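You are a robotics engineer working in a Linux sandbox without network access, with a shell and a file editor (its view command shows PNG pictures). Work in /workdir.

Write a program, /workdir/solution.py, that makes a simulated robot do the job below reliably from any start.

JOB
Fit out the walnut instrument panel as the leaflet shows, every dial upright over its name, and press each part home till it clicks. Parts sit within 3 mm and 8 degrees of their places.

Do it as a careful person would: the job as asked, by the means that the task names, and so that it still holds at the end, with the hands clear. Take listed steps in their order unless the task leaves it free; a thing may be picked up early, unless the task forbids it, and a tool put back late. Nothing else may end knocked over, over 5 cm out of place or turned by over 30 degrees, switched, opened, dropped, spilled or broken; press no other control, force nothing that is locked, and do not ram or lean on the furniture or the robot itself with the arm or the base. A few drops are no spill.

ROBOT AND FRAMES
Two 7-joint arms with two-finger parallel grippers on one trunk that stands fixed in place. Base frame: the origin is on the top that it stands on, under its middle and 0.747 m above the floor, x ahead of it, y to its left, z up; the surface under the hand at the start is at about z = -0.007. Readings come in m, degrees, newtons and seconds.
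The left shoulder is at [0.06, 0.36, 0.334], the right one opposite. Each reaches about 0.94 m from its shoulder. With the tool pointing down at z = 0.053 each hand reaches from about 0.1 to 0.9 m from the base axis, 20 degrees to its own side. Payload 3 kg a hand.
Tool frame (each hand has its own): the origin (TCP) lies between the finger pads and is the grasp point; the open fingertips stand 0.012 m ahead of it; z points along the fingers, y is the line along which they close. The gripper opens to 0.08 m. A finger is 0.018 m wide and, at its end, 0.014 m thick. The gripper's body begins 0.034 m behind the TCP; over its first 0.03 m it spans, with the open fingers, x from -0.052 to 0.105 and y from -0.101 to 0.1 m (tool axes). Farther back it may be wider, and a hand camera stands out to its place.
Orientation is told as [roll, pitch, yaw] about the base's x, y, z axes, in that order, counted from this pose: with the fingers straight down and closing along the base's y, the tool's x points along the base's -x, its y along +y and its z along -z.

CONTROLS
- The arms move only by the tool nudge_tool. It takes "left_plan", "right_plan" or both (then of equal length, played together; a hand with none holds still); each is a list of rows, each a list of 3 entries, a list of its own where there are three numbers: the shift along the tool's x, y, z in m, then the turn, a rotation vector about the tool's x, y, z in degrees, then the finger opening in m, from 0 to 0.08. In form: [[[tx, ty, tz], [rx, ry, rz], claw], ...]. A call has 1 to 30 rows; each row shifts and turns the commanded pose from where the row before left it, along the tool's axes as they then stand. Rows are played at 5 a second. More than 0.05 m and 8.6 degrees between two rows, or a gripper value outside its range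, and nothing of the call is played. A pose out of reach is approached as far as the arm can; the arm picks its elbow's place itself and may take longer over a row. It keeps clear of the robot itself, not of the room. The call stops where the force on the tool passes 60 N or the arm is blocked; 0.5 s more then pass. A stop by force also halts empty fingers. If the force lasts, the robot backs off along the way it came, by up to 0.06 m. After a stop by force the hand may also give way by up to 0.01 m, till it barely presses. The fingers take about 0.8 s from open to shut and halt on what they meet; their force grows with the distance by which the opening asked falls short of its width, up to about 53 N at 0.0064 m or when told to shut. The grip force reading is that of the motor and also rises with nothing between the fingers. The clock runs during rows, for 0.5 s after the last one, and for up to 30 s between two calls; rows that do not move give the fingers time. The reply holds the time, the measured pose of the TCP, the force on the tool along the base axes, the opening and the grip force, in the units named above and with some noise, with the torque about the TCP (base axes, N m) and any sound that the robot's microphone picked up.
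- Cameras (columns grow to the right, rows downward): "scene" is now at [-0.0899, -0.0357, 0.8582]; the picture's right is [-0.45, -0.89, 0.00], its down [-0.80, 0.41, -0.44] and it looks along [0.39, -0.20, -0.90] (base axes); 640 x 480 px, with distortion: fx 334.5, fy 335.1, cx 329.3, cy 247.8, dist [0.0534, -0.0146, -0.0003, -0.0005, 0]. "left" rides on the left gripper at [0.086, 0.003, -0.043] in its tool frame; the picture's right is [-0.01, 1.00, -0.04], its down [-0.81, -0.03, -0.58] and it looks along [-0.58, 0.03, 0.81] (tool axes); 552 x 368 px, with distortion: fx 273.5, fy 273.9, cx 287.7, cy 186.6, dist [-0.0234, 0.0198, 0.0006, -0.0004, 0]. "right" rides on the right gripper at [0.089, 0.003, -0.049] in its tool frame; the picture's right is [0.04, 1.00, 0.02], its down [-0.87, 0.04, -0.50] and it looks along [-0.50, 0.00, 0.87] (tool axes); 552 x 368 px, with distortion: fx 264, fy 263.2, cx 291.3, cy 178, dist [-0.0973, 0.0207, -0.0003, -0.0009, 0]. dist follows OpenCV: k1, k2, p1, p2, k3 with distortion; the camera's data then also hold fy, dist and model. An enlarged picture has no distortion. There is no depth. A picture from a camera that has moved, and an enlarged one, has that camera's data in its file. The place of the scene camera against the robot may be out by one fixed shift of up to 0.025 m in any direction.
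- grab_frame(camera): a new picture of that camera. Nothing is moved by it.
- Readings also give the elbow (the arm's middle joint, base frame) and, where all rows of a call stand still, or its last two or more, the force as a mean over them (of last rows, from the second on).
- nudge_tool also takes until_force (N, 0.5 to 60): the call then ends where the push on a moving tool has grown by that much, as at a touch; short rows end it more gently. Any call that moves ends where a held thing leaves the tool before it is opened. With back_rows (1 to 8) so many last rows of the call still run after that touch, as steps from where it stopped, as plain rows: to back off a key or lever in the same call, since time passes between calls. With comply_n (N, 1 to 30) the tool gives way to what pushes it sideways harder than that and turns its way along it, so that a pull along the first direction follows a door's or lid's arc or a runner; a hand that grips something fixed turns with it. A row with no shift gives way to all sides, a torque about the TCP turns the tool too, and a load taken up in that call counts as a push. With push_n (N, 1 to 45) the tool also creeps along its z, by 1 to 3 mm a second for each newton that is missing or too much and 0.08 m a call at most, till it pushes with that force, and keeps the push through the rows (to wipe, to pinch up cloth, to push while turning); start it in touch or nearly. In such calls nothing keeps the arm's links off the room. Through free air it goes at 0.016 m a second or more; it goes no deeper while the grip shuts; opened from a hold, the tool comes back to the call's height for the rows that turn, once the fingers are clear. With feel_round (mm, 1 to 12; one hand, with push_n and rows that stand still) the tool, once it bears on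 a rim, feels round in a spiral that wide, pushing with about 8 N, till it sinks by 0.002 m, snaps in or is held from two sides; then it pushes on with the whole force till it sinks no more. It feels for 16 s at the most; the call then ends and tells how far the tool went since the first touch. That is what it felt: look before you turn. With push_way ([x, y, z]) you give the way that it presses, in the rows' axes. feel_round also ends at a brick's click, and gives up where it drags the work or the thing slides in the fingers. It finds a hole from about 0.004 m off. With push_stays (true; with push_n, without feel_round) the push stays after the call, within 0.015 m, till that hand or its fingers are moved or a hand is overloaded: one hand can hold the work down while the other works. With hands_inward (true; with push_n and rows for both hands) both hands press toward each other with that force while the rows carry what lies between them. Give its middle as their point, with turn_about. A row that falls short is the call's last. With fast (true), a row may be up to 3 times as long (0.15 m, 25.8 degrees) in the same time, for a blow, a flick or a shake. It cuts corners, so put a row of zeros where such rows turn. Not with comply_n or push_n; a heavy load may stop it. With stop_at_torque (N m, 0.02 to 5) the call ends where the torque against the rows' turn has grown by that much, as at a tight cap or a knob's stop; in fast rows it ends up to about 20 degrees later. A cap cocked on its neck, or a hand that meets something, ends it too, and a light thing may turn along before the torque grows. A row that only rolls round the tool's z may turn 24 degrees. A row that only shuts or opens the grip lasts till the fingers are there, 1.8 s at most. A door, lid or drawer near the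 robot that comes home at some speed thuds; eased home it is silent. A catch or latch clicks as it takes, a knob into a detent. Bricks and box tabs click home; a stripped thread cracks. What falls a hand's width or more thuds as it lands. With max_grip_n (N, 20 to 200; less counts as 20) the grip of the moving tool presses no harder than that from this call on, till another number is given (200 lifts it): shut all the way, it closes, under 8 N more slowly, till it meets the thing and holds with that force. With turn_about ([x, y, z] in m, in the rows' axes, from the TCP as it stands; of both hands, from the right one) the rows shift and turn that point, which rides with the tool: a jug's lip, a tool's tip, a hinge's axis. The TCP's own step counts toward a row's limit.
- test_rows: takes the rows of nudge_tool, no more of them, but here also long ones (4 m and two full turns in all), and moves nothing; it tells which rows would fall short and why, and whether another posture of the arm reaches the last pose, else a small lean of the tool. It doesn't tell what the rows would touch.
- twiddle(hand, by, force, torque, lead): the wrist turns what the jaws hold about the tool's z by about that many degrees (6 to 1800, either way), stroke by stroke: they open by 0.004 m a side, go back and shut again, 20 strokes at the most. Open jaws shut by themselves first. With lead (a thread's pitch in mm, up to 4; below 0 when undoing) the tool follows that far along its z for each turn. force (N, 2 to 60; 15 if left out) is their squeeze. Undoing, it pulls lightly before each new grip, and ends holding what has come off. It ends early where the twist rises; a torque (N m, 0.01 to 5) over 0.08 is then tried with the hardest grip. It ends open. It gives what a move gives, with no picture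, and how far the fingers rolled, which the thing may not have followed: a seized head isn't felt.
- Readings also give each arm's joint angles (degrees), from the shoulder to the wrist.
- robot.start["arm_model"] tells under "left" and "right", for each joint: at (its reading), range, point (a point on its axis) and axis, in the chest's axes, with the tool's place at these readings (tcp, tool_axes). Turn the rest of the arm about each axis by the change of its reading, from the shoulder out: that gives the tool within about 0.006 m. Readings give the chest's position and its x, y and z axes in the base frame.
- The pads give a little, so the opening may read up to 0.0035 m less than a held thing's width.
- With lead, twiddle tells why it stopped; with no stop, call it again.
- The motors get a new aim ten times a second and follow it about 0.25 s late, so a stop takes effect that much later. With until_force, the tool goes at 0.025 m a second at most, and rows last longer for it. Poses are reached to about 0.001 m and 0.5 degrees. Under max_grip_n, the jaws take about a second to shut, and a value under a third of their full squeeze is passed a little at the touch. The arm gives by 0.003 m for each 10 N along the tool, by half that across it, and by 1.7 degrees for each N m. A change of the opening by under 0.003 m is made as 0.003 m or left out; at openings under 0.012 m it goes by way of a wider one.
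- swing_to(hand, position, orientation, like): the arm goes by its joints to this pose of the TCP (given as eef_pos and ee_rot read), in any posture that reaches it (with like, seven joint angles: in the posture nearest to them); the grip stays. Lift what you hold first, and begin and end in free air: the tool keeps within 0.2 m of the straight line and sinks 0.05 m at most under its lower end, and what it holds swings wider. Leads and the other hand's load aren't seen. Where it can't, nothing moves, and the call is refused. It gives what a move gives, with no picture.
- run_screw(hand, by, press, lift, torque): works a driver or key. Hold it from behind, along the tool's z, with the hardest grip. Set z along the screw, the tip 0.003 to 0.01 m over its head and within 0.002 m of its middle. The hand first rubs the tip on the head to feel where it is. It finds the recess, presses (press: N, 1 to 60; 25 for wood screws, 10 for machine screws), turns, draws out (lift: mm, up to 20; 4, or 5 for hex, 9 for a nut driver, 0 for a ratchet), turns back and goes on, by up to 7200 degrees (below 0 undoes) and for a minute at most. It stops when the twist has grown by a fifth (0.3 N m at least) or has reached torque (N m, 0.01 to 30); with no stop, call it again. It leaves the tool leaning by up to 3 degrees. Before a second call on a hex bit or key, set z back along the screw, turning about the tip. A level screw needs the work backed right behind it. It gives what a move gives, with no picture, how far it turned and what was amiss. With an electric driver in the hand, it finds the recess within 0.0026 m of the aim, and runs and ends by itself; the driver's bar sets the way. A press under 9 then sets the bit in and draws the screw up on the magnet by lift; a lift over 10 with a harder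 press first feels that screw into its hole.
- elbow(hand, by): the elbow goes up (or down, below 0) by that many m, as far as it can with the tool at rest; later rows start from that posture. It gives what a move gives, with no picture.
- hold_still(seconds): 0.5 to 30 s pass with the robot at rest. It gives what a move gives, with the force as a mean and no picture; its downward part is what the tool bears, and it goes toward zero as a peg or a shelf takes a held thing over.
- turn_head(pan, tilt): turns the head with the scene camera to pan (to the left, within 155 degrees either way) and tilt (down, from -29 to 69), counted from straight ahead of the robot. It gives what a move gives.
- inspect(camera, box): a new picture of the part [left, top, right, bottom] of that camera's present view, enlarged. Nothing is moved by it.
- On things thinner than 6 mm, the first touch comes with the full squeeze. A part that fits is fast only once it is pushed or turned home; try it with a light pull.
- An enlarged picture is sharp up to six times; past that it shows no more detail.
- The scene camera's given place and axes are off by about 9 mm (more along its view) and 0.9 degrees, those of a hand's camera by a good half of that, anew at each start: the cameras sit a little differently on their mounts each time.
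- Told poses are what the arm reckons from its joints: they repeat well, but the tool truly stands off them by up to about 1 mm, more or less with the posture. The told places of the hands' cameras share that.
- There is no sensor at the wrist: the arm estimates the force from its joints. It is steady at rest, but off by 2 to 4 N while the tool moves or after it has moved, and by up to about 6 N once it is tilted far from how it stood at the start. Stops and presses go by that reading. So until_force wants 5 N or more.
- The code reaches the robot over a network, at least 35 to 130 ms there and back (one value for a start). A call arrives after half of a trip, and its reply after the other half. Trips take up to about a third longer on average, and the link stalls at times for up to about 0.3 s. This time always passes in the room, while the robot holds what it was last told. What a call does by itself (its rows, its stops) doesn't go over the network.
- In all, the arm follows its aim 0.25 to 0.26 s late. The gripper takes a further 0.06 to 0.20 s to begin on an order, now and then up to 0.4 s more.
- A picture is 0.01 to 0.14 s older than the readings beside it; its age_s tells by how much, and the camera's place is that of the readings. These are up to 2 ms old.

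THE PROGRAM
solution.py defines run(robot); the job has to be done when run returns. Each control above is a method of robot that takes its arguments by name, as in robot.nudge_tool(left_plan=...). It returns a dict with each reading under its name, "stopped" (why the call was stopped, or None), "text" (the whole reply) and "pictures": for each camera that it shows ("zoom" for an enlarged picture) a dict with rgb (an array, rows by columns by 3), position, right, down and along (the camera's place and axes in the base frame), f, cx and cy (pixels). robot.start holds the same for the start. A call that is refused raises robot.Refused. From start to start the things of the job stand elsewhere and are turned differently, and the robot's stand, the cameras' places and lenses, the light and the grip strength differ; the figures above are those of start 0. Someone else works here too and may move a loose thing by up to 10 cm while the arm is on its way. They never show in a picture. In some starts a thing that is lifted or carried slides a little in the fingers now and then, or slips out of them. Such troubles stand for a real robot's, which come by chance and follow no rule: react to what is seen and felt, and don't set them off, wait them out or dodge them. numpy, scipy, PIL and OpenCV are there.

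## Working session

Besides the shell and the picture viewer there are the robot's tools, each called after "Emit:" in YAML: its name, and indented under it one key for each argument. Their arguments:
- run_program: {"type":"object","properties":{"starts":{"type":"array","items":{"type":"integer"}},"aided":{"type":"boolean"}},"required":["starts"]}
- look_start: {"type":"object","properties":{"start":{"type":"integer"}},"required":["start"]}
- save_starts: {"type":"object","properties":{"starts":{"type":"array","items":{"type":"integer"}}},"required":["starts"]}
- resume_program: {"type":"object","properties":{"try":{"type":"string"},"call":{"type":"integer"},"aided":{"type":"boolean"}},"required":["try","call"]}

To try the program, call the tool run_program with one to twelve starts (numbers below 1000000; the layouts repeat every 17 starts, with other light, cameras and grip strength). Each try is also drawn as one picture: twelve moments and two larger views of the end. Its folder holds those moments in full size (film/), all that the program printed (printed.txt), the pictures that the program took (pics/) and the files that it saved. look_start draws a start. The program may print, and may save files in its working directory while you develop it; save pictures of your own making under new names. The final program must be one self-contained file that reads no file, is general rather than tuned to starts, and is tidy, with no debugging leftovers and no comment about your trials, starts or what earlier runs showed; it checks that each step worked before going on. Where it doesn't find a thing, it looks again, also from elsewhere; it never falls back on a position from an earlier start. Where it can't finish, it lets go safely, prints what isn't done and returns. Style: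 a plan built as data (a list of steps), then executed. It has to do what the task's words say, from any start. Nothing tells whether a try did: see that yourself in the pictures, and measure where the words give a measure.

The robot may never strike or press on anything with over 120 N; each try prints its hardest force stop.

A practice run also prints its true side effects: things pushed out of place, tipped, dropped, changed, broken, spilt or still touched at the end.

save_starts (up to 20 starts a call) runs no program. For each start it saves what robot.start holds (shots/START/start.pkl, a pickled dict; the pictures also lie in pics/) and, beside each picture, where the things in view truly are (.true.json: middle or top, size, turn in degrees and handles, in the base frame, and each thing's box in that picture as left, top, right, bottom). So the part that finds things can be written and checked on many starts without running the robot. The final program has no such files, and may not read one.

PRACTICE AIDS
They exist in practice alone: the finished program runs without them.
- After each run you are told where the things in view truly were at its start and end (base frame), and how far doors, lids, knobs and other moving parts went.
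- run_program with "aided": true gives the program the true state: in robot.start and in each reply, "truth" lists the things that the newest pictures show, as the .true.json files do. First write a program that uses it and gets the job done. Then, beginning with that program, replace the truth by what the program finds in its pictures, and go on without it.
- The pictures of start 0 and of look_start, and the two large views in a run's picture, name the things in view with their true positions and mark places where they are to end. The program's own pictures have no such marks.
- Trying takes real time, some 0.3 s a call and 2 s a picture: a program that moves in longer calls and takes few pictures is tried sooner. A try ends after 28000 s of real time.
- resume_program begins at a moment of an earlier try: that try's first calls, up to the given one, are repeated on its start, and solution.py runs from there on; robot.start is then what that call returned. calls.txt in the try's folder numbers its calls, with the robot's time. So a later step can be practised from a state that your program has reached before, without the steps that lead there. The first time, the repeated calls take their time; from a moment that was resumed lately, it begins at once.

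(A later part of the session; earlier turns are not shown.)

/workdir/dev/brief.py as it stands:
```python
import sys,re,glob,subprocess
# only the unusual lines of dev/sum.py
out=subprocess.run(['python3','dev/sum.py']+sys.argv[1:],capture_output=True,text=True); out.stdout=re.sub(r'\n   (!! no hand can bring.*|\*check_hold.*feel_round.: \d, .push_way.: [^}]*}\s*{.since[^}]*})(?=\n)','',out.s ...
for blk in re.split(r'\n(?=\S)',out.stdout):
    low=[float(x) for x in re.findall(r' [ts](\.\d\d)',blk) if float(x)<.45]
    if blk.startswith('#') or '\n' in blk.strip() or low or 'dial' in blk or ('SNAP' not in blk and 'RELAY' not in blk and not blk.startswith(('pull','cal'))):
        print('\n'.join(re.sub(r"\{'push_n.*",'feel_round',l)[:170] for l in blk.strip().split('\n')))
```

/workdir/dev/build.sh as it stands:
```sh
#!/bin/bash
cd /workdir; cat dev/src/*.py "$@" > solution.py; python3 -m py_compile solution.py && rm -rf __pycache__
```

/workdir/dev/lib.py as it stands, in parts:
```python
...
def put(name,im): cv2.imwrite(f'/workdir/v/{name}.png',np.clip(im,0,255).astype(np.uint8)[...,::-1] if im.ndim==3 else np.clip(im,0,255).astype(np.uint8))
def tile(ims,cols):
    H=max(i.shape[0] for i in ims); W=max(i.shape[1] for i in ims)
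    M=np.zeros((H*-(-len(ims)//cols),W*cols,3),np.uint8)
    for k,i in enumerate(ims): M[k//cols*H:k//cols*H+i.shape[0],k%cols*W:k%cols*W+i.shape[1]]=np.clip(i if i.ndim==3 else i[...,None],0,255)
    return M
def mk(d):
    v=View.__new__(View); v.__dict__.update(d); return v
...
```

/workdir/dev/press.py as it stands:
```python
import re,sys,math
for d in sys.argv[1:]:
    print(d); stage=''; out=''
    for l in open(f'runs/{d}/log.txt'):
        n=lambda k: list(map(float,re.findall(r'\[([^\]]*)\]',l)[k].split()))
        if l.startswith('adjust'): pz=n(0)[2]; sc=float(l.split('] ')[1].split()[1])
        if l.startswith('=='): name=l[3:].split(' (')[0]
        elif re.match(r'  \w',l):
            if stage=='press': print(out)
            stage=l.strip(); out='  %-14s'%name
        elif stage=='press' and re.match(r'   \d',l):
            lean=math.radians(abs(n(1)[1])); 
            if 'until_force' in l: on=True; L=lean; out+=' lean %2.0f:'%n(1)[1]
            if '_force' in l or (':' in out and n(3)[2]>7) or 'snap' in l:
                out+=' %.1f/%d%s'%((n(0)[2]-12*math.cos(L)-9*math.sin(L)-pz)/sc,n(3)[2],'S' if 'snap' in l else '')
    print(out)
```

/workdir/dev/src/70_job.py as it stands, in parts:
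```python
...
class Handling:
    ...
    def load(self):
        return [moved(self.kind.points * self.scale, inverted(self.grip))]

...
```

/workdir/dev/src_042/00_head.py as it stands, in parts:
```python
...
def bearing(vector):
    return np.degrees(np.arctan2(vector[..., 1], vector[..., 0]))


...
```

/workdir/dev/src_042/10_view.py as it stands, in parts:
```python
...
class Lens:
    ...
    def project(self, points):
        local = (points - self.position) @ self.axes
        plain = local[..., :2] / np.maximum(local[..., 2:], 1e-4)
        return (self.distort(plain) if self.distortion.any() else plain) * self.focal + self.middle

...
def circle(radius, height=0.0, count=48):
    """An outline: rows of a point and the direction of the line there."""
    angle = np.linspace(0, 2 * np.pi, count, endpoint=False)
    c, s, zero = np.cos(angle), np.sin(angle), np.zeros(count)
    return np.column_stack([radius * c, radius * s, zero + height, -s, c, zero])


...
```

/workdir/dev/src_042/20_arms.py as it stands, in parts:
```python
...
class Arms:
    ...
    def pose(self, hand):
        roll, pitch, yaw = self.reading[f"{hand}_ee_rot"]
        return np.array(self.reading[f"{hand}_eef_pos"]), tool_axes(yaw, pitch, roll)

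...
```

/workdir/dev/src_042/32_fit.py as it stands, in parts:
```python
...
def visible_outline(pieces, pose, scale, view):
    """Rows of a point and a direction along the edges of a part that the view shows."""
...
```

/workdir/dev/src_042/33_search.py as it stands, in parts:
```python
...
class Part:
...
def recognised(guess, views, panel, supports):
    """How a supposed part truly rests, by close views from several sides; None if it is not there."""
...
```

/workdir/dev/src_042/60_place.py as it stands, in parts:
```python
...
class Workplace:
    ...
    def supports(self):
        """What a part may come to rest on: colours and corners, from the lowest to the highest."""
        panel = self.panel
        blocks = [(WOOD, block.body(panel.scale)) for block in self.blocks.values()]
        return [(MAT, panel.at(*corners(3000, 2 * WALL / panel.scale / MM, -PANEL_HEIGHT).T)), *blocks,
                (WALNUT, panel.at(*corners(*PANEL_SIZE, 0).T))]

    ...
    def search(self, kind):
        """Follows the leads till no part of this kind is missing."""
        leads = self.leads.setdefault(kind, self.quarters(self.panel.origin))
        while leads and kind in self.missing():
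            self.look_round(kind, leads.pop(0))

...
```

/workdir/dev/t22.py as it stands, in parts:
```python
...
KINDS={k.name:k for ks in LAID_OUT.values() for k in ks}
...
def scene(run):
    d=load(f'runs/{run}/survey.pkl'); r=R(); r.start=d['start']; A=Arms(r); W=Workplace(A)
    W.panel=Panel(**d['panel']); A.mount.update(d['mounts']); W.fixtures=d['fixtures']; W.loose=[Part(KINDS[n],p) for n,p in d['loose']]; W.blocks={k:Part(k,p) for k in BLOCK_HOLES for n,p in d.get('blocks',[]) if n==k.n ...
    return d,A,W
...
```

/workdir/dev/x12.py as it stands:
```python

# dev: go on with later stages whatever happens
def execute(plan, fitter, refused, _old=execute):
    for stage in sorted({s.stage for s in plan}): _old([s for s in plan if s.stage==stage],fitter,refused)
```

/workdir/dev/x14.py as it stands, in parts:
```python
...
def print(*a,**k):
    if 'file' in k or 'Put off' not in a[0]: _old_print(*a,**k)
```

View /workdir/v/a.png

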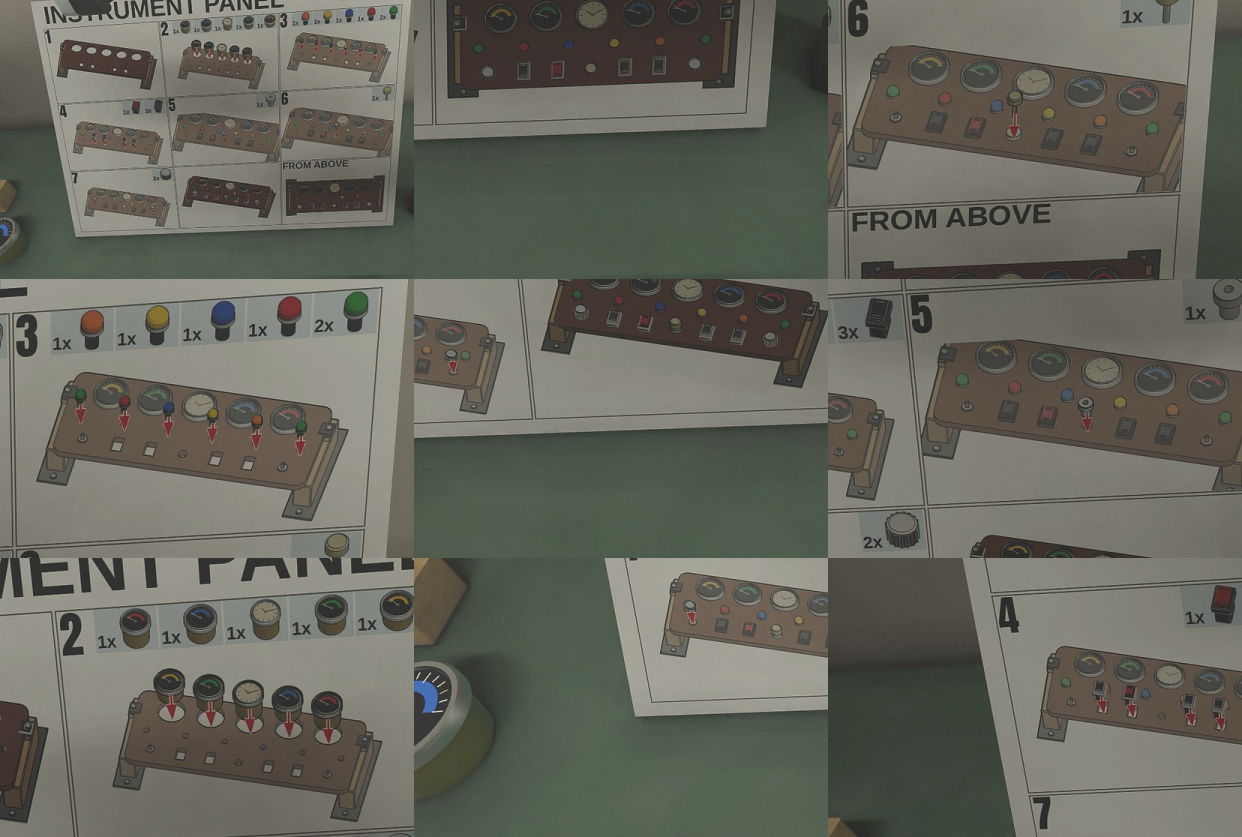

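```bash
cd /workdir && dev/build.sh dev/log.py dev/x12.py && grep -n "press\|set_upright" dev/log.py dev/press.py | cut -c1-200
```

```text
dev/press.py:9:            if stage=='press': print(out)
dev/press.py:11:        elif stage=='press' and re.match(r'   \d',l):
```

Emit:
run_program:
  starts: [55]
  aided: true

```text
start 55: the program ran to its end; ended at 1394 s after 625 calls; force stops 0; side effects: none; picture: runs/045_start55/film.png
truly, at the start (base frame, m): cream choke pull middle [0.442, 0.53, 0.034], turned -100.0 degrees; fuel gauge middle [0.18, 0.474, 0.021], turned -104.0 degrees; oil gauge middle [0.365, 0.443, 0.025], turned -130.0 degrees; dash clock middle [0.28, 0.432, 0.03], turned -91.0 degrees; water gauge middle [0.273, 0.571, 0.023], turned -89.0 degrees; volt gauge middle [0.534, 0.385, 0.027], turned -86.0 degrees; green warning jewel middle [0.237, -0.243, 0.026], turned 77.0 degrees; red warning jewel middle [0.236, -0.194, 0.026], turned 7.0 degrees; blue warning jewel middle [0.194, -0.244, 0.026], turned -149.0 degrees; yellow warning jewel middle [0.239, -0.292, 0.026], turned -17.0 degrees; orange warning jewel middle [0.193, -0.195, 0.026], turned -143.0 degrees; green warning jewel middle [0.195, -0.293, 0.026], turned -115.0 degrees; black dash rocker middle [0.336, -0.245, 0.017], turned 64.0 degrees; red dash rocker middle [0.339, -0.176, 0.017], turned 71.0 degrees; black dash rocker middle [0.314, -0.323, 0.017], turned -136.0 degrees; black dash rocker middle [0.432, -0.164, 0.017], turned -96.0 degrees
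truly, at the end (base frame, m): cream choke pull middle [0.229, 0.141, 0.076], turned -100.0 degrees; fuel gauge middle [0.344, 0.3, 0.064], turned -94.0 degrees; oil gauge middle [0.34, 0.218, 0.06], turned -92.0 degrees; dash clock middle [0.337, 0.136, 0.056], turned -93.0 degrees; water gauge middle [0.333, 0.054, 0.062], turned -92.0 degrees; volt gauge middle [0.329, -0.029, 0.058], turned -93.0 degrees; green warning jewel middle [0.288, 0.344, 0.072], turned 76.0 degrees; red warning jewel middle [0.284, 0.262, 0.072], turned -49.0 degrees; blue warning jewel middle [0.28, 0.179, 0.072], turned 152.0 degrees; yellow warning jewel middle [0.276, 0.097, 0.072], turned 116.0 degrees; orange warning jewel middle [0.273, 0.015, 0.072], turned 172.0 degrees; green warning jewel middle [0.269, -0.067, 0.072], turned -172.0 degrees; black dash rocker middle [0.227, 0.079, 0.071], turned 87.0 degrees; red dash rocker middle [0.232, 0.202, 0.071], turned 87.0 degrees; black dash rocker middle [0.235, 0.264, 0.071], turned -93.0 degrees; black dash rocker middle [0.375, -0.136, 0.014], turned -59.0 degrees
Put off: fit the fuel gauge in seat 1 of its row: no hand can bring the fuel gauge to its seat.
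Put off: fit the red jewel in seat 2 of its row: no hand can bring the red jewel to its seat.
Put off: fit the blue jewel in seat 3 of its row: no hand can bring the blue jewel to its seat.
Put off: fit the green jewel in seat 6 of its row: no hand can bring the green jewel to its seat.
Put off: fit the black rocker in seat 4 of its row: the black rocker cannot be found.
Put off: fit the black rocker in seat 4 of its row: the black rocker cannot be found.
Put off: fit the black rocker in seat 4 of its row: the black rocker cannot be found.
Put off: fit the black rocker in seat 4 of its row: the black rocker cannot be found.
Put off: fit the knob in seat 1 of its row: no hand can bring the knob to its seat.
Not done: fit the black rocker in seat 4 of its row.
```

```bash
cd /workdir && python3 dev/brief.py 45; grep -n "== black rocker" runs/045_start55/log.txt
```

```text
# runs/045_start55
clock 0 L c4.9 g165/40 t.00 dial -65.5/0.05
   !! the clock is not where it was
   note: examine clock [354 468 31] 0 -> FOUND 0 0.81/0 0.81/0 0.81/0 0.81/0 TRUE dash clock d[-1 -1 29] yaw -89.0/-89 tilt 0 looked, missing []
black rocker -114 R c4.2 g90/8 t.72 t.72 t.72 t.72
   *insert 615.1 r n31 [427.9 -155.7 117.0] [175 8 -0] e[192.1 -419.7 -196.1] F[-0 0 0] w0.0/25  stopped in row 6 (right hand): the held thing left the tool; the
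   !! the right hand was stopped in row 6 (right hand): the held thing left the tool
   note: examine red rocker [339 -176 18] 0 -> FOUND 0 0.72/0 0.72/0 0.72/0 0.72/0 TRUE red dash rocker d[-5 -0 17] yaw 79.0/72 tilt 0
   note: examine black rocker [376 -133 11] 83 -> no 0.31/81 0.27/83 0.18/77 0.18/77 TRUE black dash rocker d[-1 -3 22] yaw -59.0/87 tilt 81
   note: examine black rocker [388 -143 11] 83 -> no 0.17/82 0.16/81 0.16/82 0.15/84 TRUE black dash rocker d[-13 7 22] yaw -59.0/-103 tilt 81 looked, missing ['black roc
   note: examine black rocker [497 -1 15] 180 -> no 0.34/180 0.33/12 0.31/180 0.31/11 TRUE black dash rocker d[-122 -135 18] yaw -59.0/-177 tilt 81 looked, missing ['blac
   note: examine black rocker [354 -252 17] 83 -> no 0.78/0 0.78/0 0.51/180 0.51/180 TRUE black dash rocker d[-18 7 18] yaw 64.0/-113 tilt 0 looked, missing ['black rocke
   note: examine black rocker [258 -75 93] 83 -> no 0.25/86 0.25/86 0.25/82 0.25/83 TRUE green warning jewel d[11 8 -3] yaw -172.0/-63 tilt 0 looked, missing ['black rock
   note: examine black rocker [678 -11 18] 0 -> no  TRUE black dash rocker d[-303 -125 15] yaw -59.0/-11 tilt 81
   note: examine black rocker [677 198 18] 0 -> no  TRUE oil gauge d[-337 20 68] yaw -92.0/3 tilt 0
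   note: examine black rocker [676 -41 18] 0 -> no  TRUE black dash rocker d[-301 -95 15] yaw -59.0/-9 tilt 81 looked, missing ['black rocker']
   note: examine black rocker [269 181 93] 83 -> no 0.25/80 0.24/80 0.22/81 0.20/80 TRUE blue warning jewel d[11 -2 -3] yaw 152.0/-103 tilt 0
   note: examine black rocker [276 339 93] 83 -> no 0.25/77 0.24/78 0.21/84 0.21/84 TRUE green warning jewel d[12 5 -3] yaw 76.0/-83 tilt 0
   note: examine black rocker [259 -59 93] 83 -> no 0.26/86 0.26/84 0.25/86 0.23/83 TRUE green warning jewel d[10 -8 -3] yaw -172.0/-103 tilt 0 looked, missing ['black ro
red rocker -57 R c5.7 g0/-8 t.78 t.78 t.73 t.70 c.23 c.67 [-1.1 0.1 -1.9][0 -1.2 0] !c13.9
   *check_hold 1185.7 r n2 [232.2 203.7 88.2] [87 -6 -0]  F[-1 1 1] w36.0/32 feel_round
black rocker 57 L c0.8 g90/8 t.85 t.85 t.73 t.74 c.57 c.61 SNAP@p(-7 3 35)
   !! the black rocker cannot be found
   !! the black rocker cannot be found
   !! the black rocker cannot be found
   !! the black rocker cannot be found
knob -174 L c6.5 g0/45 t.35 t.35 t.29 t.47 [0.2 -0.2 1.3][0 0 0] c.61 c.47 [0.2 0.2 -2.4][0 1.3 0] !c1.0 SNAP@p(-7 1 34)
395:== black rocker (-114, -53) right direct cost 4.2 grip [90 8 0] spin 180 from [432 -164 34] width 24.9
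508:== black rocker (-114, -53) right direct cost 5.5 grip [90 40 0] spin 180 from [314 -323 34] width 24.9
567:== black rocker (57, -53) left direct cost 0.8 grip [90 8 0] spin 180 from [336 -244 34] width 24.9
```

```bash
cd /workdir && cat dev/t33.py; sed -n 1,40p dev/lib.py | cut -c1-200; sed -n 1,25p dev/t22.py | cut -c1-220
```

```text
import sys; _a=sys.argv[1:]; sys.argv=['']
exec(open('/workdir/dev/t22.py').read())
X=load('v/exam.pkl'); S={}
_E=[]; _old=examined
def examined(*a):
    r=_old(*a); _E.append(r); return r
def tilt(p): return np.degrees(np.arccos(np.clip(p.pose[1][2,2],-1,1)))
for i in (map(int,_a) if _a else range(len(X))):
    x=X[i]
    if x['run'] not in S: S={x['run']:scene(x['run'])[2]}
    W=S[x['run']]; _E.clear(); t0=time.time()
    p=recognised(Part(KINDS[x['kind']],x['guess']),[mk(v) for v in x['views']],W.panel,W.supports())
    print(i,x['kind'],'%.0fs'%(time.time()-t0),'FOUND %.0f'%tilt(p) if p else 'no',' '.join('%.2f/%.0f'%(s,tilt(q)) for q,s in sorted(_E[:-3],key=lambda e:-e[1])[:3]),'| again',' '.join('%.2f/%.0f'%(s,tilt(q)) for q,s in _E[-3:]),flush=True)
import glob,pickle,json,os,time,sys
for _f in sorted(glob.glob('/workdir/dev/src/*.py')): exec(compile(open(_f).read(),_f,'exec'))
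np.set_printoptions(precision=4,suppress=True,linewidth=170)
def load(f): return pickle.load(open(f,'rb'))
def put(name,im): cv2.imwrite(f'/workdir/v/{name}.png',np.clip(im,0,255).astype(np.uint8)[...,::-1] if im.ndim==3 else np.clip(im,0,255).astype(np.uint8))
def tile(ims,cols):
    H=max(i.shape[0] for i in ims); W=max(i.shape[1] for i in ims)
    M=np.zeros((H*-(-len(ims)//cols),W*cols,3),np.uint8)
    for k,i in enumerate(ims): M[k//cols*H:k//cols*H+i.shape[0],k%cols*W:k%cols*W+i.shape[1]]=np.clip(i if i.ndim==3 else i[...,None],0,255)
    return M
def mk(d):
    v=View.__new__(View); v.__dict__.update(d); return v
def last(): return sorted(glob.glob('/workdir/runs/*'))[-1]
def truth(L):
    T={}
    for f in glob.glob('/workdir/shots/*/pics/*.true.json'):
        if int(f.split('/')[3])%17==L%17:
            for t in json.load(open(f))['things']:
                if not any(k[0]==t['name'] and np.linalg.norm(np.array(k[1])-t['centre'])<0.004 for k in T): T[(t['name'],tuple(t['centre']))]=t
    return list(T.values())
def survey(L):
    d=load(glob.glob(f'/workdir/runs/01[123]_start{L}/survey.pkl')[0])
    for k in ('top','cal'): d[k]=[mk(v) for v in d[k]]
    for k in ('wide','near'): d[k]={h:[mk(v) for v in vs] for h,vs in d[k].items()}
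    c=f'/workdir/v/cal{L}.pkl'
    if not os.path.exists(c):
        panel=Panel(**d['panel']); mounts={h:np.zeros(6) for h in HANDS}; log=[]
        high=d['cal'][0:3]+d['cal'][9:12]
        for doubt in (0.02,0.006,0.002):
            panel,n=adjust(panel,mounts,high+(sum(d['near'].values(),[]) if doubt<0.01 else []),doubt); log.append(list(n.values()))
        m0={h:m.copy() for h,m in mounts.items()}; p0=panel
        for doubt in (0.004,0.0015):
            panel,n=adjust(panel,mounts,d['cal']+sum(d['near'].values(),[]),doubt); log.append(list(n.values()))
        print(L,log,'d',((panel.origin-p0.origin)*1000).round(1),[((mounts[h]-m0[h])[:3]*1000).round(1).tolist() for h in HANDS])
        pickle.dump((panel.__dict__,mounts),open(c,'wb'))
    p,d['mounts']=load(c); d['panel']=Panel(**p)
    for v in d['top']+d['cal']+sum(d['wide'].values(),[])+sum(d['near'].values(),[]): v.correct(d['mounts'][v.hand])
    return d
def ortho(views,grid):
    acc=0;w=0
# usage: t22.py run hand x y z yaw pitch ... : orthophoto + height map + hand footprint
exec(open('/workdir/dev/lib.py').read())
KINDS={k.name:k for ks in LAID_OUT.values() for k in ks}
class R: pass
def scene(run):
    d=load(f'runs/{run}/survey.pkl'); r=R(); r.start=d['start']; A=Arms(r); W=Workplace(A)
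    W.panel=Panel(**d['panel']); A.mount.update(d['mounts']); W.fixtures=d['fixtures']; W.loose=[Part(KINDS[n],p) for n,p in d['loose']]; W.blocks={k:Part(k,p) for k in BLOCK_HOLES for n,p in d.get('blocks',[]) if n==k.n
    return d,A,W
def picture(run,hand,pose,half=0.25):
    d,A,W=scene(run); P=W.panel; c=pose[0]
    g=level_grid((c[0]-half,c[0]+half),(c[1]-half,c[1]+half),P.table,MM)
    im=ortho([mk(v) for v in d['views']],g)*1.3
    h=(W.room.layers[0][W.room.cells(g.reshape(-1,3))].reshape(g.shape[:2])-P.table)
    hm=cv2.applyColorMap(np.clip(h*1200,0,255).astype(np.uint8),cv2.COLORMAP_TURBO)[...,::-1].astype(float)
    H=Hand(A,hand,0.04); post=H.limb.posture(pose)
    for p in H.bulk(pose,post)[::3]:
        i,j=((p-g[0,0])[:2]/MM).astype(int)
        if 0<=i<len(g) and 0<=j<g.shape[1]: im[i,j]=hm[i,j]=(255,255,255)
    for p in d['points']:
        i,j=((p-g[0,0])[:2]/MM).astype(int)
        if 0<=i<len(g) and 0<=j<g.shape[1]: hm[i,j]=cv2.applyColorMap(np.uint8([[np.clip((p[2]-P.table)*1200,0,255)]]),cv2.COLORMAP_TURBO)[0,0,::-1]*0.7
    return [im[::-1,::-1],hm[::-1,::-1]]
if __name__=='__main__' and len(sys.argv)>3:
    a=sys.argv[1:]; ims=[]
    for k in range(0,len(a),7):
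```

```bash
cd /workdir && cat > dev/t34.py <<'EOF'
# usage: t34.py run index... : the views of an examine, with the best fit drawn
import sys; _a=sys.argv[1:]; sys.argv=['']
exec(open('/workdir/dev/t22.py').read())
def loads(f):
    f=open(f,'rb'); o=[]
    while 1:
        try: o.append(pickle.load(f))
        except EOFError: return o
_E=[]; _old=examined
def examined(*a):
    r=_old(*a); _E.append(r); return r
def tilt(p): return np.degrees(np.arccos(np.clip(p.pose[1][2,2],-1,1)))
def overlay(v,p,scale,gain=1.3):
    im=np.clip(v.rgb*gain,0,255).astype(np.uint8)
    if p:
        for q in v.project(visible_outline(p.kind.pieces,p.pose,scale,v)[:,:3]): cv2.circle(im,tuple(int(round(c)) for c in q),1,(255,0,0),-1)
    return im
if __name__=='__main__' and _a:
    run=_a[0]; X=loads(f'runs/{run}/examined.pkl'); W=scene(run)[2]; ims=[]
    for i in map(int,_a[1:]):
        x=X[i]; _E.clear(); V=[mk(v) for v in x['views']]
        p=recognised(Part(KINDS[x['kind']],x['guess']),V,W.panel,W.supports())
        print(i,x['kind'],'FOUND' if p else 'no',' '.join('%.2f/%.0f/%.0f/%s'%(s,tilt(q),bearing(q.pose[1][:,2]),'xy'[int(abs(q.pose[1][2,1])>.5)]) for q,s in _E))
        b=max(_E,key=lambda e:e[1])[0]
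        ims+=[overlay(v,p or b,W.panel.scale) for v in V]
    put('a',tile(ims,2))
EOF
python3 dev/t34.py 045_start55 1
```

```text
1 red rocker FOUND 0.72/0/-146/x 0.72/0/-144/x 0.42/180/-107/x 0.18/83/177/y 0.30/83/167/y 0.29/84/-13/y 0.18/75/-155/x 0.20/85/-11/x 0.18/83/-163/x 0.21/81/166/x 0.41/180/-52/x 0.72/0/-144/x 0.72/0/-144/x
```

View /workdir/v/a.png

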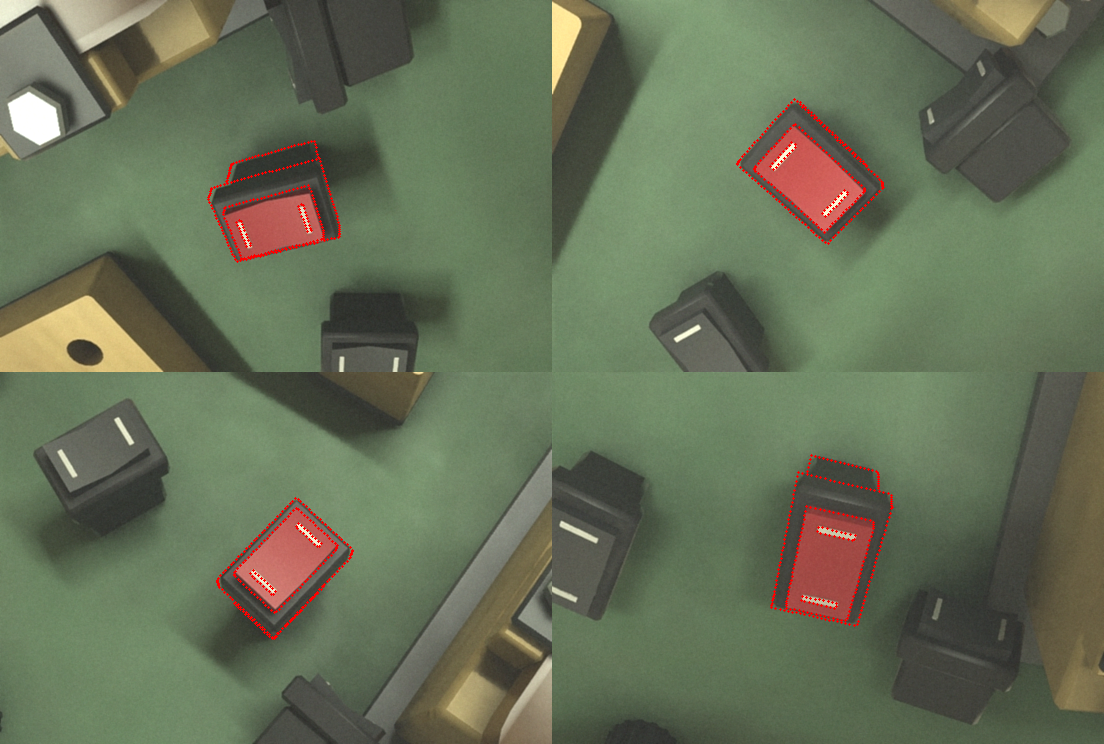

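```bash
cd /workdir && python3 dev/t34.py 045_start55 2
```

```text
2 black rocker no 0.13/83/87/x 0.13/180/-92/x 0.27/83/175/x 0.13/83/86/x 0.18/77/16/y 0.17/81/79/x 0.12/83/8/x 0.13/79/177/y 0.13/84/78/y 0.08/84/-112/x 0.17/80/79/x 0.18/77/16/y 0.31/81/174/x
```

View /workdir/v/a.png

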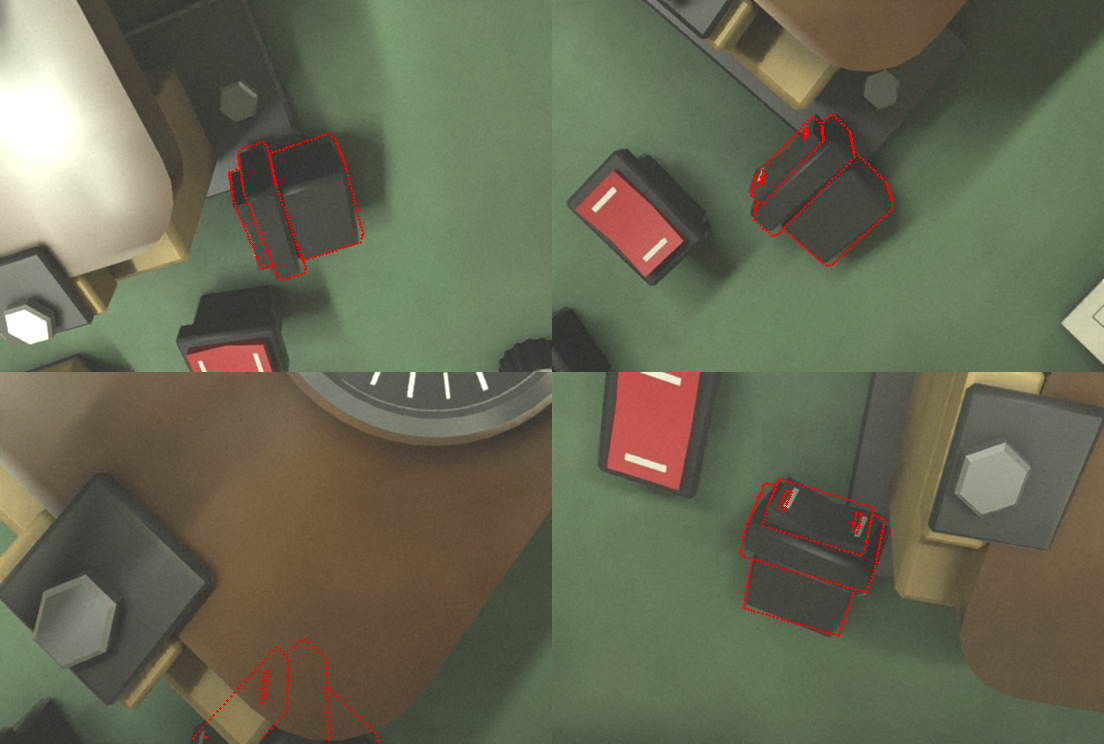

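```bash
cd /workdir && cat dev/src/10_view.py dev/src/40_room.py
```

```text
# ---------------------------------------------------------------- pictures

def look_up(image, pixels):
    """Bilinear samples of an image at an array of (column, row) places."""
    flat = np.clip(pixels.reshape(-1, 2), -1e4, 1e4).astype(np.float32)
    padded = np.vstack([flat, np.zeros((512 - len(flat) % 512, 2), np.float32)]).reshape(-1, 512, 2)
    values = cv2.remap(image, padded, None, cv2.INTER_LINEAR, borderMode=cv2.BORDER_REPLICATE)
    return values.reshape(-1, *image.shape[2:])[:len(flat)].reshape(pixels.shape[:-1] + image.shape[2:])


class Lens:
    """A hand camera at one pose. `mount` is the measured error of its told place (shift, turn)."""

    def __init__(self, picture, mount):
        self.told_position = np.array(picture["position"], float)
        told = np.column_stack([picture["right"], picture["down"], picture["along"]])
        self.told_axes = Rotation.from_matrix(told).as_matrix()
        self.focal = np.array([picture["f"], picture.get("fy", picture["f"])])
        self.middle = np.array([picture["cx"], picture["cy"]])
        self.distortion = np.array(picture.get("dist", np.zeros(5)), float)
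        self.size = np.array(picture["rgb"].shape[1::-1])
        self.correct(mount)

    def correct(self, mount):
        self.position = self.told_position + self.told_axes @ mount[:3]
        self.axes = self.told_axes @ turn_about(mount[3:])

    def distort(self, plain):
        k1, k2, p1, p2, k3 = self.distortion
        x, y = plain[..., 0], plain[..., 1]
        r2 = np.minimum(x * x + y * y, 2.5)
        gain = 1 + r2 * (k1 + r2 * (k2 + r2 * k3))
        return np.stack([x * gain + 2 * p1 * x * y + p2 * (r2 + 2 * x * x),
                         y * gain + 2 * p2 * x * y + p1 * (r2 + 2 * y * y)], -1)

    def project(self, points):
        local = (points - self.position) @ self.axes
        plain = local[..., :2] / np.maximum(local[..., 2:], 1e-4)
        return (self.distort(plain) if self.distortion.any() else plain) * self.focal + self.middle

    def rays(self, pixels):
        """Directions through pixels, scaled to one metre along the camera's axis."""
        seen = (pixels - self.middle) / self.focal
        plain = seen
        for _ in range(12 if self.distortion.any() else 0):
            plain = plain + seen - self.distort(plain)
        return np.concatenate([plain, np.ones_like(plain[..., :1])], -1) @ self.axes.T

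    def on_level(self, pixels, height):
        rays = self.rays(pixels)
        return self.position + rays * (height - self.position[2]) / rays[..., 2:]

    def pixel_size(self, point):
        return float((point - self.position) @ self.axes[:, 2] / self.focal[0])


class View(Lens):
    """A picture together with its camera and the state of the hand that took it."""

    def __init__(self, picture, mount, hand, tool, opening):
        super().__init__(picture, mount)
        self.rgb, self.hand, self.tool, self.opening = picture["rgb"], hand, tool, opening

    def past_fingers(self, directions):
        position, axes = self.tool
        eye, rays = (self.position - position) @ axes, directions @ axes
        crossing = eye + rays * (eye[0] - 0.01) / np.maximum(-rays[..., :1], 1e-6)
        return (crossing[..., 2] > 0.017) | (np.abs(crossing[..., 1]) < 0.38 * self.opening - 0.003)

    def frames(self, points, margin=3):
        pixels = self.project(points)
        return ((pixels > margin) & (pixels < self.size - 1 - margin)).all(-1)

    def shows(self, points, margin=3):
        between = np.abs((points - self.tool[0]) @ self.tool[1][:, 1]) < self.opening / 2
        return self.frames(points, margin) & (between | self.past_fingers(points - self.position))

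    def smooth(self, blur):
        return cv2.GaussianBlur(self.rgb.astype(np.float32), (0, 0), blur)

    def colours(self, points, blur=0.5):
        return look_up(self.smooth(blur), self.project(points))


def circle(radius, height=0.0, count=48):
    """An outline: rows of a point and the direction of the line there."""
    angle = np.linspace(0, 2 * np.pi, count, endpoint=False)
    c, s, zero = np.cos(angle), np.sin(angle), np.zeros(count)
    return np.column_stack([radius * c, radius * s, zero + height, -s, c, zero])


def rectangle(width, length, height=0.0, count=12):
    along = np.linspace(-0.38, 0.38, count)
    rows = [[t * width, side * length, height, 1, 0, 0] for side in (-0.5, 0.5) for t in along]
    rows += [[side * width, t * length, height, 0, 1, 0] for side in (-0.5, 0.5) for t in along]
    return np.array(rows)


def placed(outline, origin, axes, scale):
    """An outline given in nominal millimetres, set into the room."""
    return np.hstack([origin + outline[:, :3] @ axes.T * scale * MM, outline[:, 3:] @ axes.T])


class Edges:
    """Finds outlines in a view by the steps of colour along them."""

    def __init__(self, view, blur=1.0):
        self.view = view
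        self.image = view.smooth(blur)

    def drawn(self, outline):
        """The pixels of an outline and their normals."""
        pixels = self.view.project(outline[..., :3])
        along = unit(self.view.project(outline[..., :3] + 1e-4 * outline[..., 3:]) - pixels)
        return pixels, along[..., ::-1] * [1, -1]

    def strength(self, pixels, normals):
        step = look_up(self.image, pixels + normals) - look_up(self.image, pixels - normals)
        return np.linalg.norm(step, axis=-1)

    def support(self, pixels, normals):
        """How well a line lies on edges, from 0 to 1."""
        power = self.strength(pixels, normals) ** 2
        return (power / (power + 12.0 ** 2)).mean(-1)

    def slide(self, outline, reach):
        """The shift in pixels that lays the outline best on edges, and how well it lies (0 to 1)."""
        pixels, normals = self.drawn(outline)
        steps = np.arange(-np.ceil(reach), np.ceil(reach) + 1)
        shifts = np.stack(np.meshgrid(steps, steps), -1).reshape(-1, 1, 2)
        scores = self.support(pixels + shifts, normals)
        return shifts[scores.argmax(), 0], float(scores.max())

    def nearest(self, pixels, normals, reach):
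        """Per point: how far along its normal the nearest clear edge lies, and a weight for it."""
        steps = np.arange(-reach, reach + 0.01, 0.5)
        profile = self.strength(pixels[:, None] + steps[:, None] * normals[:, None], normals[:, None])
        left, mid, right = profile[:, :-4], profile[:, 2:-2], profile[:, 4:]
        peaks = (mid >= profile[:, 1:-3]) & (mid > profile[:, 3:-1]) & (2 * mid > left + right)
        merit = peaks * mid ** 2 / (mid ** 2 + 12.0 ** 2) * np.exp(-(steps[2:-2] / reach) ** 2)
        at = np.arange(len(pixels)), merit.argmax(1)
        bend = np.maximum(2 * mid[at] - left[at] - right[at], 1e-6)
        return steps[2:-2][at[1]] + np.clip((right[at] - left[at]) / (2 * bend), -0.5, 0.5), merit[at]

    def centre(self, outline, middle, reach):
        """The pixel at which the middle of a closed outline is seen, and the share of it found."""
        shift, _ = self.slide(outline, reach)
        pixels, normals = self.drawn(outline)
        normals = normals * np.sign(((pixels - pixels.mean(0)) * normals).sum(1))[:, None]
        offsets, weights = self.nearest(pixels + shift, normals, 3.5)
        design = np.column_stack([normals, np.ones(len(normals))])
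        fit = np.zeros(3)
        for spread in (1.5, 0.8, 0.5, 0.5):
            trust = np.sqrt(weights) / (1 + ((offsets - design @ fit) / spread) ** 2)
            fit = np.linalg.lstsq(design * trust[:, None], offsets * trust, rcond=1e-2)[0]
        share = np.mean((weights > 0.2) & (np.abs(offsets - design @ fit) < 0.8))
        return self.view.project(middle) + shift + fit[:2], float(share)


# ---------------------------------------------------------------- free room
# A body is an array of points; it stands for their outline from above, filled up to the highest of them.

WALL = 0.425        # metres behind the middle of the panel
TALLEST = 0.3       # nothing on the bench is taller


def shoulder_bodies(limbs):
    """The arms' columns and the plates that they stand on."""
    outline = np.vstack([arc(0.074, 0.1, 0, 60, 5), [0, 0.1, 0.1], [-0.16, 0.1, 0.1]])
    plate = corners(0.22, 0.19, 0) - [0.01, 0, 0]
    return [body for limb in limbs
            for body in (limb.shoulder + np.vstack([outline, outline * [1, -1, 1]]), limb.shoulder * [1, 1, 0] + plate)]


def panel_bodies(panel):
    """The panel, its stand and the wall behind them."""
    bodies = [corners(*PANEL_SIZE, 0), corners(466, 146, 0), corners(486, 198, 10 - PANEL_HEIGHT),
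              corners(3000, 600, 1000, 300 + WALL / panel.scale / MM)]
    bodies += [corners(22, 24, 9, 39.5) + [u, 0, 0] for u in (-222.5, 222.5)]
    bodies += [arc(3, KNOB.mouth) + [*seat, 0] for seat in KNOB_SEATS]
    return [panel.at(*body.T) for body in bodies]


def leaflet_plane(points, panel):
    """The pose of the sheet that leans behind the panel (x along its foot, y up its face), and the points on it."""
    u, v, w = panel.local(points).T
    behind = points[(np.abs(u) < 300) & (v > 100) & (v < 380) & (w > -10)]
    if len(behind) < 100:
        raise Trouble("the leaflet cannot be made out")
    trials = np.random.default_rng(0).choice(behind, (300, 3))
    normals = unit(np.cross(trials[:, 1] - trials[:, 0], trials[:, 2] - trials[:, 0]))
    close = np.abs(behind @ normals.T - (trials[:, 0] * normals).sum(1)) < 0.004
    sheet = behind[close[:, np.argmax(close.sum(0) * (np.abs(normals @ turn_z(panel.yaw)[:, 1]) > 0.5))]]
    middle = sheet.mean(0)
    normal = np.linalg.svd(sheet - middle, full_matrices=False)[2][2]
    normal = normal * np.sign(normal[2])
    along = unit(np.cross(UP, normal))
    slope = np.cross(normal, along)
    return (middle - slope * (middle[2] - panel.table) / slope[2], np.column_stack([along, slope, normal])), sheet


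def leaflet_bodies(points, views, panel):
    """The leaflet as a flight of steps; its sides lie where the white of the paper ends."""
    pose, sheet = leaflet_plane(points, panel)
    sides = []
    for rough, inward in zip(np.percentile(moved(sheet, inverted(pose))[:, 0], [1, 99]), (1, -1)):
        strip = level_grid((rough - 0.03, rough + 0.03), (0.03, 0.17), 0, MM)
        grid = moved(strip, pose)
        steps = sum(np.gradient(np.log(view.colours(grid).mean(-1) + 25), axis=0) * view.shows(grid) for view in views)
        sides.append(strip[np.argmax(inward * steps.sum(1)), 0, 0] - inward * 2 * MM)
    length = np.ptp(sides) / np.sqrt(2) + 0.01
    back = moved(np.array([[x, length, -0.01] for x in sides]), pose) * [1, 1, 0]
    return [np.vstack([moved(np.array([[x, y, 2 * MM] for x in sides]), pose), back]) for y in np.arange(0, length, 0.004)]


def clutter_bodies(points, known):
    """Posts for those of the points that belong to none of the known bodies."""
    posts = np.unique(points[points[:, 2] < TALLEST].round(2), axis=0).tolist()
    for body in known:
        hull = cv2.convexHull(body[:, :2].astype(np.float32))
        posts = [post for post in posts if cv2.pointPolygonTest(hull, post[:2], True) < -0.03]
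    return [post + arc(0.018, 0.02, count=8) for post in posts]


class Room:
    """How high things stand over each spot of the bench, once for each of a series of margins round them."""

    CORNER, SPACING, SHAPE = np.array([-0.3, -1.3]), 0.002, (750, 1300)
    WIDENINGS = (3, 3, 5, 5, 9)                     # these add up to margins of 2, 4, 8, 12 and 20 mm
    CROWDING = (np.inf, 3.0, 1.5, 0.6, 0.25)        # what it costs to come within each of them

    def __init__(self, floor, bodies):
        heights = np.full(self.SHAPE, floor, np.float32)
        for body in sorted(bodies, key=lambda body: body[:, 2].max()):
            hull = cv2.convexHull(((body[:, :2] - self.CORNER) / self.SPACING).astype(np.float32))
            fill(heights, hull[:, 0, ::-1], float(body[:, 2].max()))
        self.bare = heights <= floor + MM
        self.layers = []
        for size in self.WIDENINGS:
            heights = cv2.dilate(heights, cv2.getStructuringElement(cv2.MORPH_ELLIPSE, (size, size)))
            self.layers.append(heights.ravel())

    def cells(self, points):
        return np.ravel_multi_index(np.round((points[:, :2] - self.CORNER) / self.SPACING).astype(int).T, self.SHAPE, mode="clip")

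    def gaps(self, points):
        """How far each point is from the nearest thing, as seen from above."""
        return cv2.distanceTransform(self.bare.astype(np.uint8), cv2.DIST_L2, 5).ravel()[self.cells(points)] * self.SPACING

    def depths(self, points):
        """For each margin: how far the points would have to rise to be clear."""
        cells = self.cells(points)
        return np.array([(layer[cells] - points[:, 2]).max(initial=-1) for layer in self.layers])

    def crowding(self, points):
        return float(np.max(self.CROWDING, where=self.depths(points) > 0, initial=0))

    def walled(self, points):
        """Which of the points are at the wall, where rising does not help."""
        return self.layers[-1][self.cells(points)] > 0.8

    def lift(self, points):
        """How far the points should rise to pass by, with room to spare where that is cheap."""
        depths = self.depths(points[~self.walled(points)]) + 0.018
        return max(depths[1], min(depths[-1], depths[1] + 0.15), 0)


def level_route(limb, start, goal):
    """Poses from start to goal that keep off the arm's own shoulder and turn the way the wrist allows."""
    ends = np.array([limb.flange(pose) - limb.shoulder for pose in (start, goal)])[:, :2]
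    angles = np.array([tool_angles(pose[1]) for pose in (start, goal)])
    easy = -45 * np.sign(limb.shoulder[1])
    angles[:, 0] = easy + wrap(angles[:, 0] - bearing(ends) - easy)
    count = int(max(np.linalg.norm(ends[1] - ends[0]) / 0.015, np.ptp(angles, axis=0).max() / 6)) + 2
    radii = np.minimum(np.linalg.norm(ends, axis=1), 0.36)
    poses = []
    for share in np.linspace(0, 1, count):
        blend = np.array([1 - share, share])
        spot = blend @ ends
        spot = unit(spot) * max(np.linalg.norm(spot), blend @ radii)
        yaw, pitch, roll = blend @ angles
        axes = tool_axes(yaw + bearing(spot), pitch, roll)
        position = np.r_[limb.shoulder[:2] + spot + limb.length * axes[:2, 2], blend @ [start[0][2], goal[0][2]]]
        poses.append((position, axes))
    return poses


def arched(poses, lifts):
    """The poses raised into one arch that gives each at least its lift."""
    heights = np.array([pose[0][2] for pose in poses])
    needed = ndimage.maximum_filter1d(np.where(np.array(lifts) > 0, heights + lifts, 0), 5)
    needed = np.maximum(needed, heights)
    arch = np.minimum(np.maximum.accumulate(needed), np.maximum.accumulate(needed[::-1])[::-1])
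    return [raised(pose, lift) for pose, lift in zip(poses, arch - heights)]
```

```bash
cd /workdir && cat > dev/t35.py <<'EOF'
# collects every examine of the given runs with all its candidate fits -> v/cands.pkl
import sys,re; _r=sys.argv[1:]; sys.argv=['']
exec(open('/workdir/dev/t34.py').read())
out=load('v/cands.pkl') if os.path.exists('v/cands.pkl') else {}
for d in sorted(sum([glob.glob(f'runs/{r}_*/examined.pkl') for r in _r],[])):
    run=d.split('/')[1]; X=loads(d)
    if not X: continue
    L=[l for l in open(f'runs/{run}/log.txt') if 'note: examine' in l and re.search(r'\d\.\d\d/\d',l)]
    assert len(L)==len(X),(run,len(L),len(X))
    W=scene(run)[2]
    for i,(x,l) in enumerate(zip(X,L)):
        _E.clear(); V=[mk(v) for v in x['views']]
        p=recognised(Part(KINDS[x['kind']],x['guess']),V,W.panel,W.supports())
        out[run,i]=dict(kind=x['kind'],truth=l.split('TRUE')[-1].strip(),found=p.pose if p else None,cands=[(q.pose,s) for q,s in _E])
    print(run,len(X),flush=True)
pickle.dump(out,open('v/cands.pkl','wb'))
EOF
time python3 dev/t35.py 040 041 042 043 045
```

```text
041_start46 4
041_start47 1
041_start48 2
041_start49 1
041_start50 2
042_start48 3
042_start49 1
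043_start51 3
043_start52 2
043_start54 2
043_start55 1
043_start56 3
043_start57 1
043_start58 3
043_start60 1
Still running in the background as job /tmp/bash_jobs.1000/e9597f5f38cd (pid 10050).
```

```bash
cd /workdir && sleep 100; cat /tmp/bash_jobs.1000/e9597f5f38cd/std*|tail -5; ls -la v/exam.pkl v/cands.pkl; ls runs/04[0]*/ ; python3 - <<'EOF'
import pickle
X=pickle.load(open('/workdir/v/exam.pkl','rb'))
print(len(X),X[0].keys())
print([(x['run'],x['kind'],x['found'] is not None) for x in X])
EOF
df -h /workdir | tail -1
```

```text
043_start56 3
043_start57 1
043_start58 3
043_start60 1
045_start55 10
-rw-r--r-- 1 agent agent     85367 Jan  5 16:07 v/cands.pkl
-rw-r--r-- 1 agent agent 140063853 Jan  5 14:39 v/exam.pkl
calls.txt
film
film.png
log.txt
measures.pkl
pics
printed.txt
solution.py
survey.pkl
57 dict_keys(['kind', 'guess', 'views', 'found', 'run', 'line'])
[('040_start29', 'water gauge', True), ('040_start29', 'fuel gauge', True), ('040_start29', 'clock', False), ('040_start29', 'clock', True), ('040_start29', 'clock', False), ('040_start29', 'clock', False), ('040_start29', 'clock', False), ('040_start29', 'clock', False), ('040_start29', 'orange jewel', True), ('040_start29', 'clock', False), ('040_start29', 'red rocker', True), ('040_start29', 'black rocker', True), ('040_start29', 'clock', True), ('040_start29', 'black rocker', False), ('040_start29', 'black rocker', False), ('040_start29', 'choke ferrule', False), ('040_start29', 'choke ferrule', False), ('040_start29', 'choke ferrule', False), ('040_start29', 'black rocker', False), ('040_start29', 'black rocker', False), ('040_start29', 'choke ferrule', False), ('040_start29', 'black rocker', False), ('040_start29', 'black rocker', False), ('040_start29', 'black rocker', False), ('040_start29',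 'choke ferrule', False), ('040_start29', 'choke ferrule', False), ('040_start29', 'black rocker', False), ('040_start29', 'black rocker', False), ('040_start29', 'black rocker', False), ('040_start29', 'choke ferrule', False), ('040_start29', 'black rocker', False), ('040_start29', 'black rocker', False), ('040_start29', 'choke ferrule', False), ('040_start29', 'choke ferrule', False), ('040_start29', 'choke ferrule', False), ('040_start29', 'choke ferrule', False), ('040_start29', 'choke ferrule', False), ('040_start29', 'choke ferrule', False), ('040_start29', 'choke ferrule', False), ('040_start29', 'choke ferrule', False), ('040_start29', 'choke pull', True), ('040_start29', 'choke ferrule', False), ('040_start29', 'choke ferrule', False), ('040_start29', 'choke ferrule', False), ('040_start29', 'knob', True), ('040_start29', 'choke ferrule', False), ('040_start29', 'choke ferrule', False), ('040_start29', 'knob', True), ('041_start46', 'water gauge', True), ('041_start46', 'fuel gauge', True), ('041_start46', 'fuel gauge', True), ('041_start47', 'black rocker', True), ('041_start48', 'water gauge', True), ('041_start48', 'black rocker', True), ('041_start49', 'fuel gauge', True), ('041_start50', 'water gauge', True), ('041_start50', 'knob', True)]
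/dev/vda        252G  8.6G   73G  11% /
```

```bash
cd /workdir && python3 - <<'EOF'
import pickle
X=pickle.load(open('/workdir/v/exam.pkl','rb'))
keep=list(range(0,22))+[25,29,33,37,40,41,44,47]
with open('/workdir/runs/040_start29/examined.pkl','wb') as f:
    for i in keep: pickle.dump(X[i],f)
EOF
rm v/exam.pkl
sed -i "s|    assert len(L)==len(X)|    L=[x['line'] for x in X] if 'line' in X[0] else L\n    assert len(L)==len(X)|" dev/t35.py
time python3 dev/t35.py 040
```

```text
040_start29 30
real	6m39.954s
user	6m5.415s
sys	0m27.611s
```

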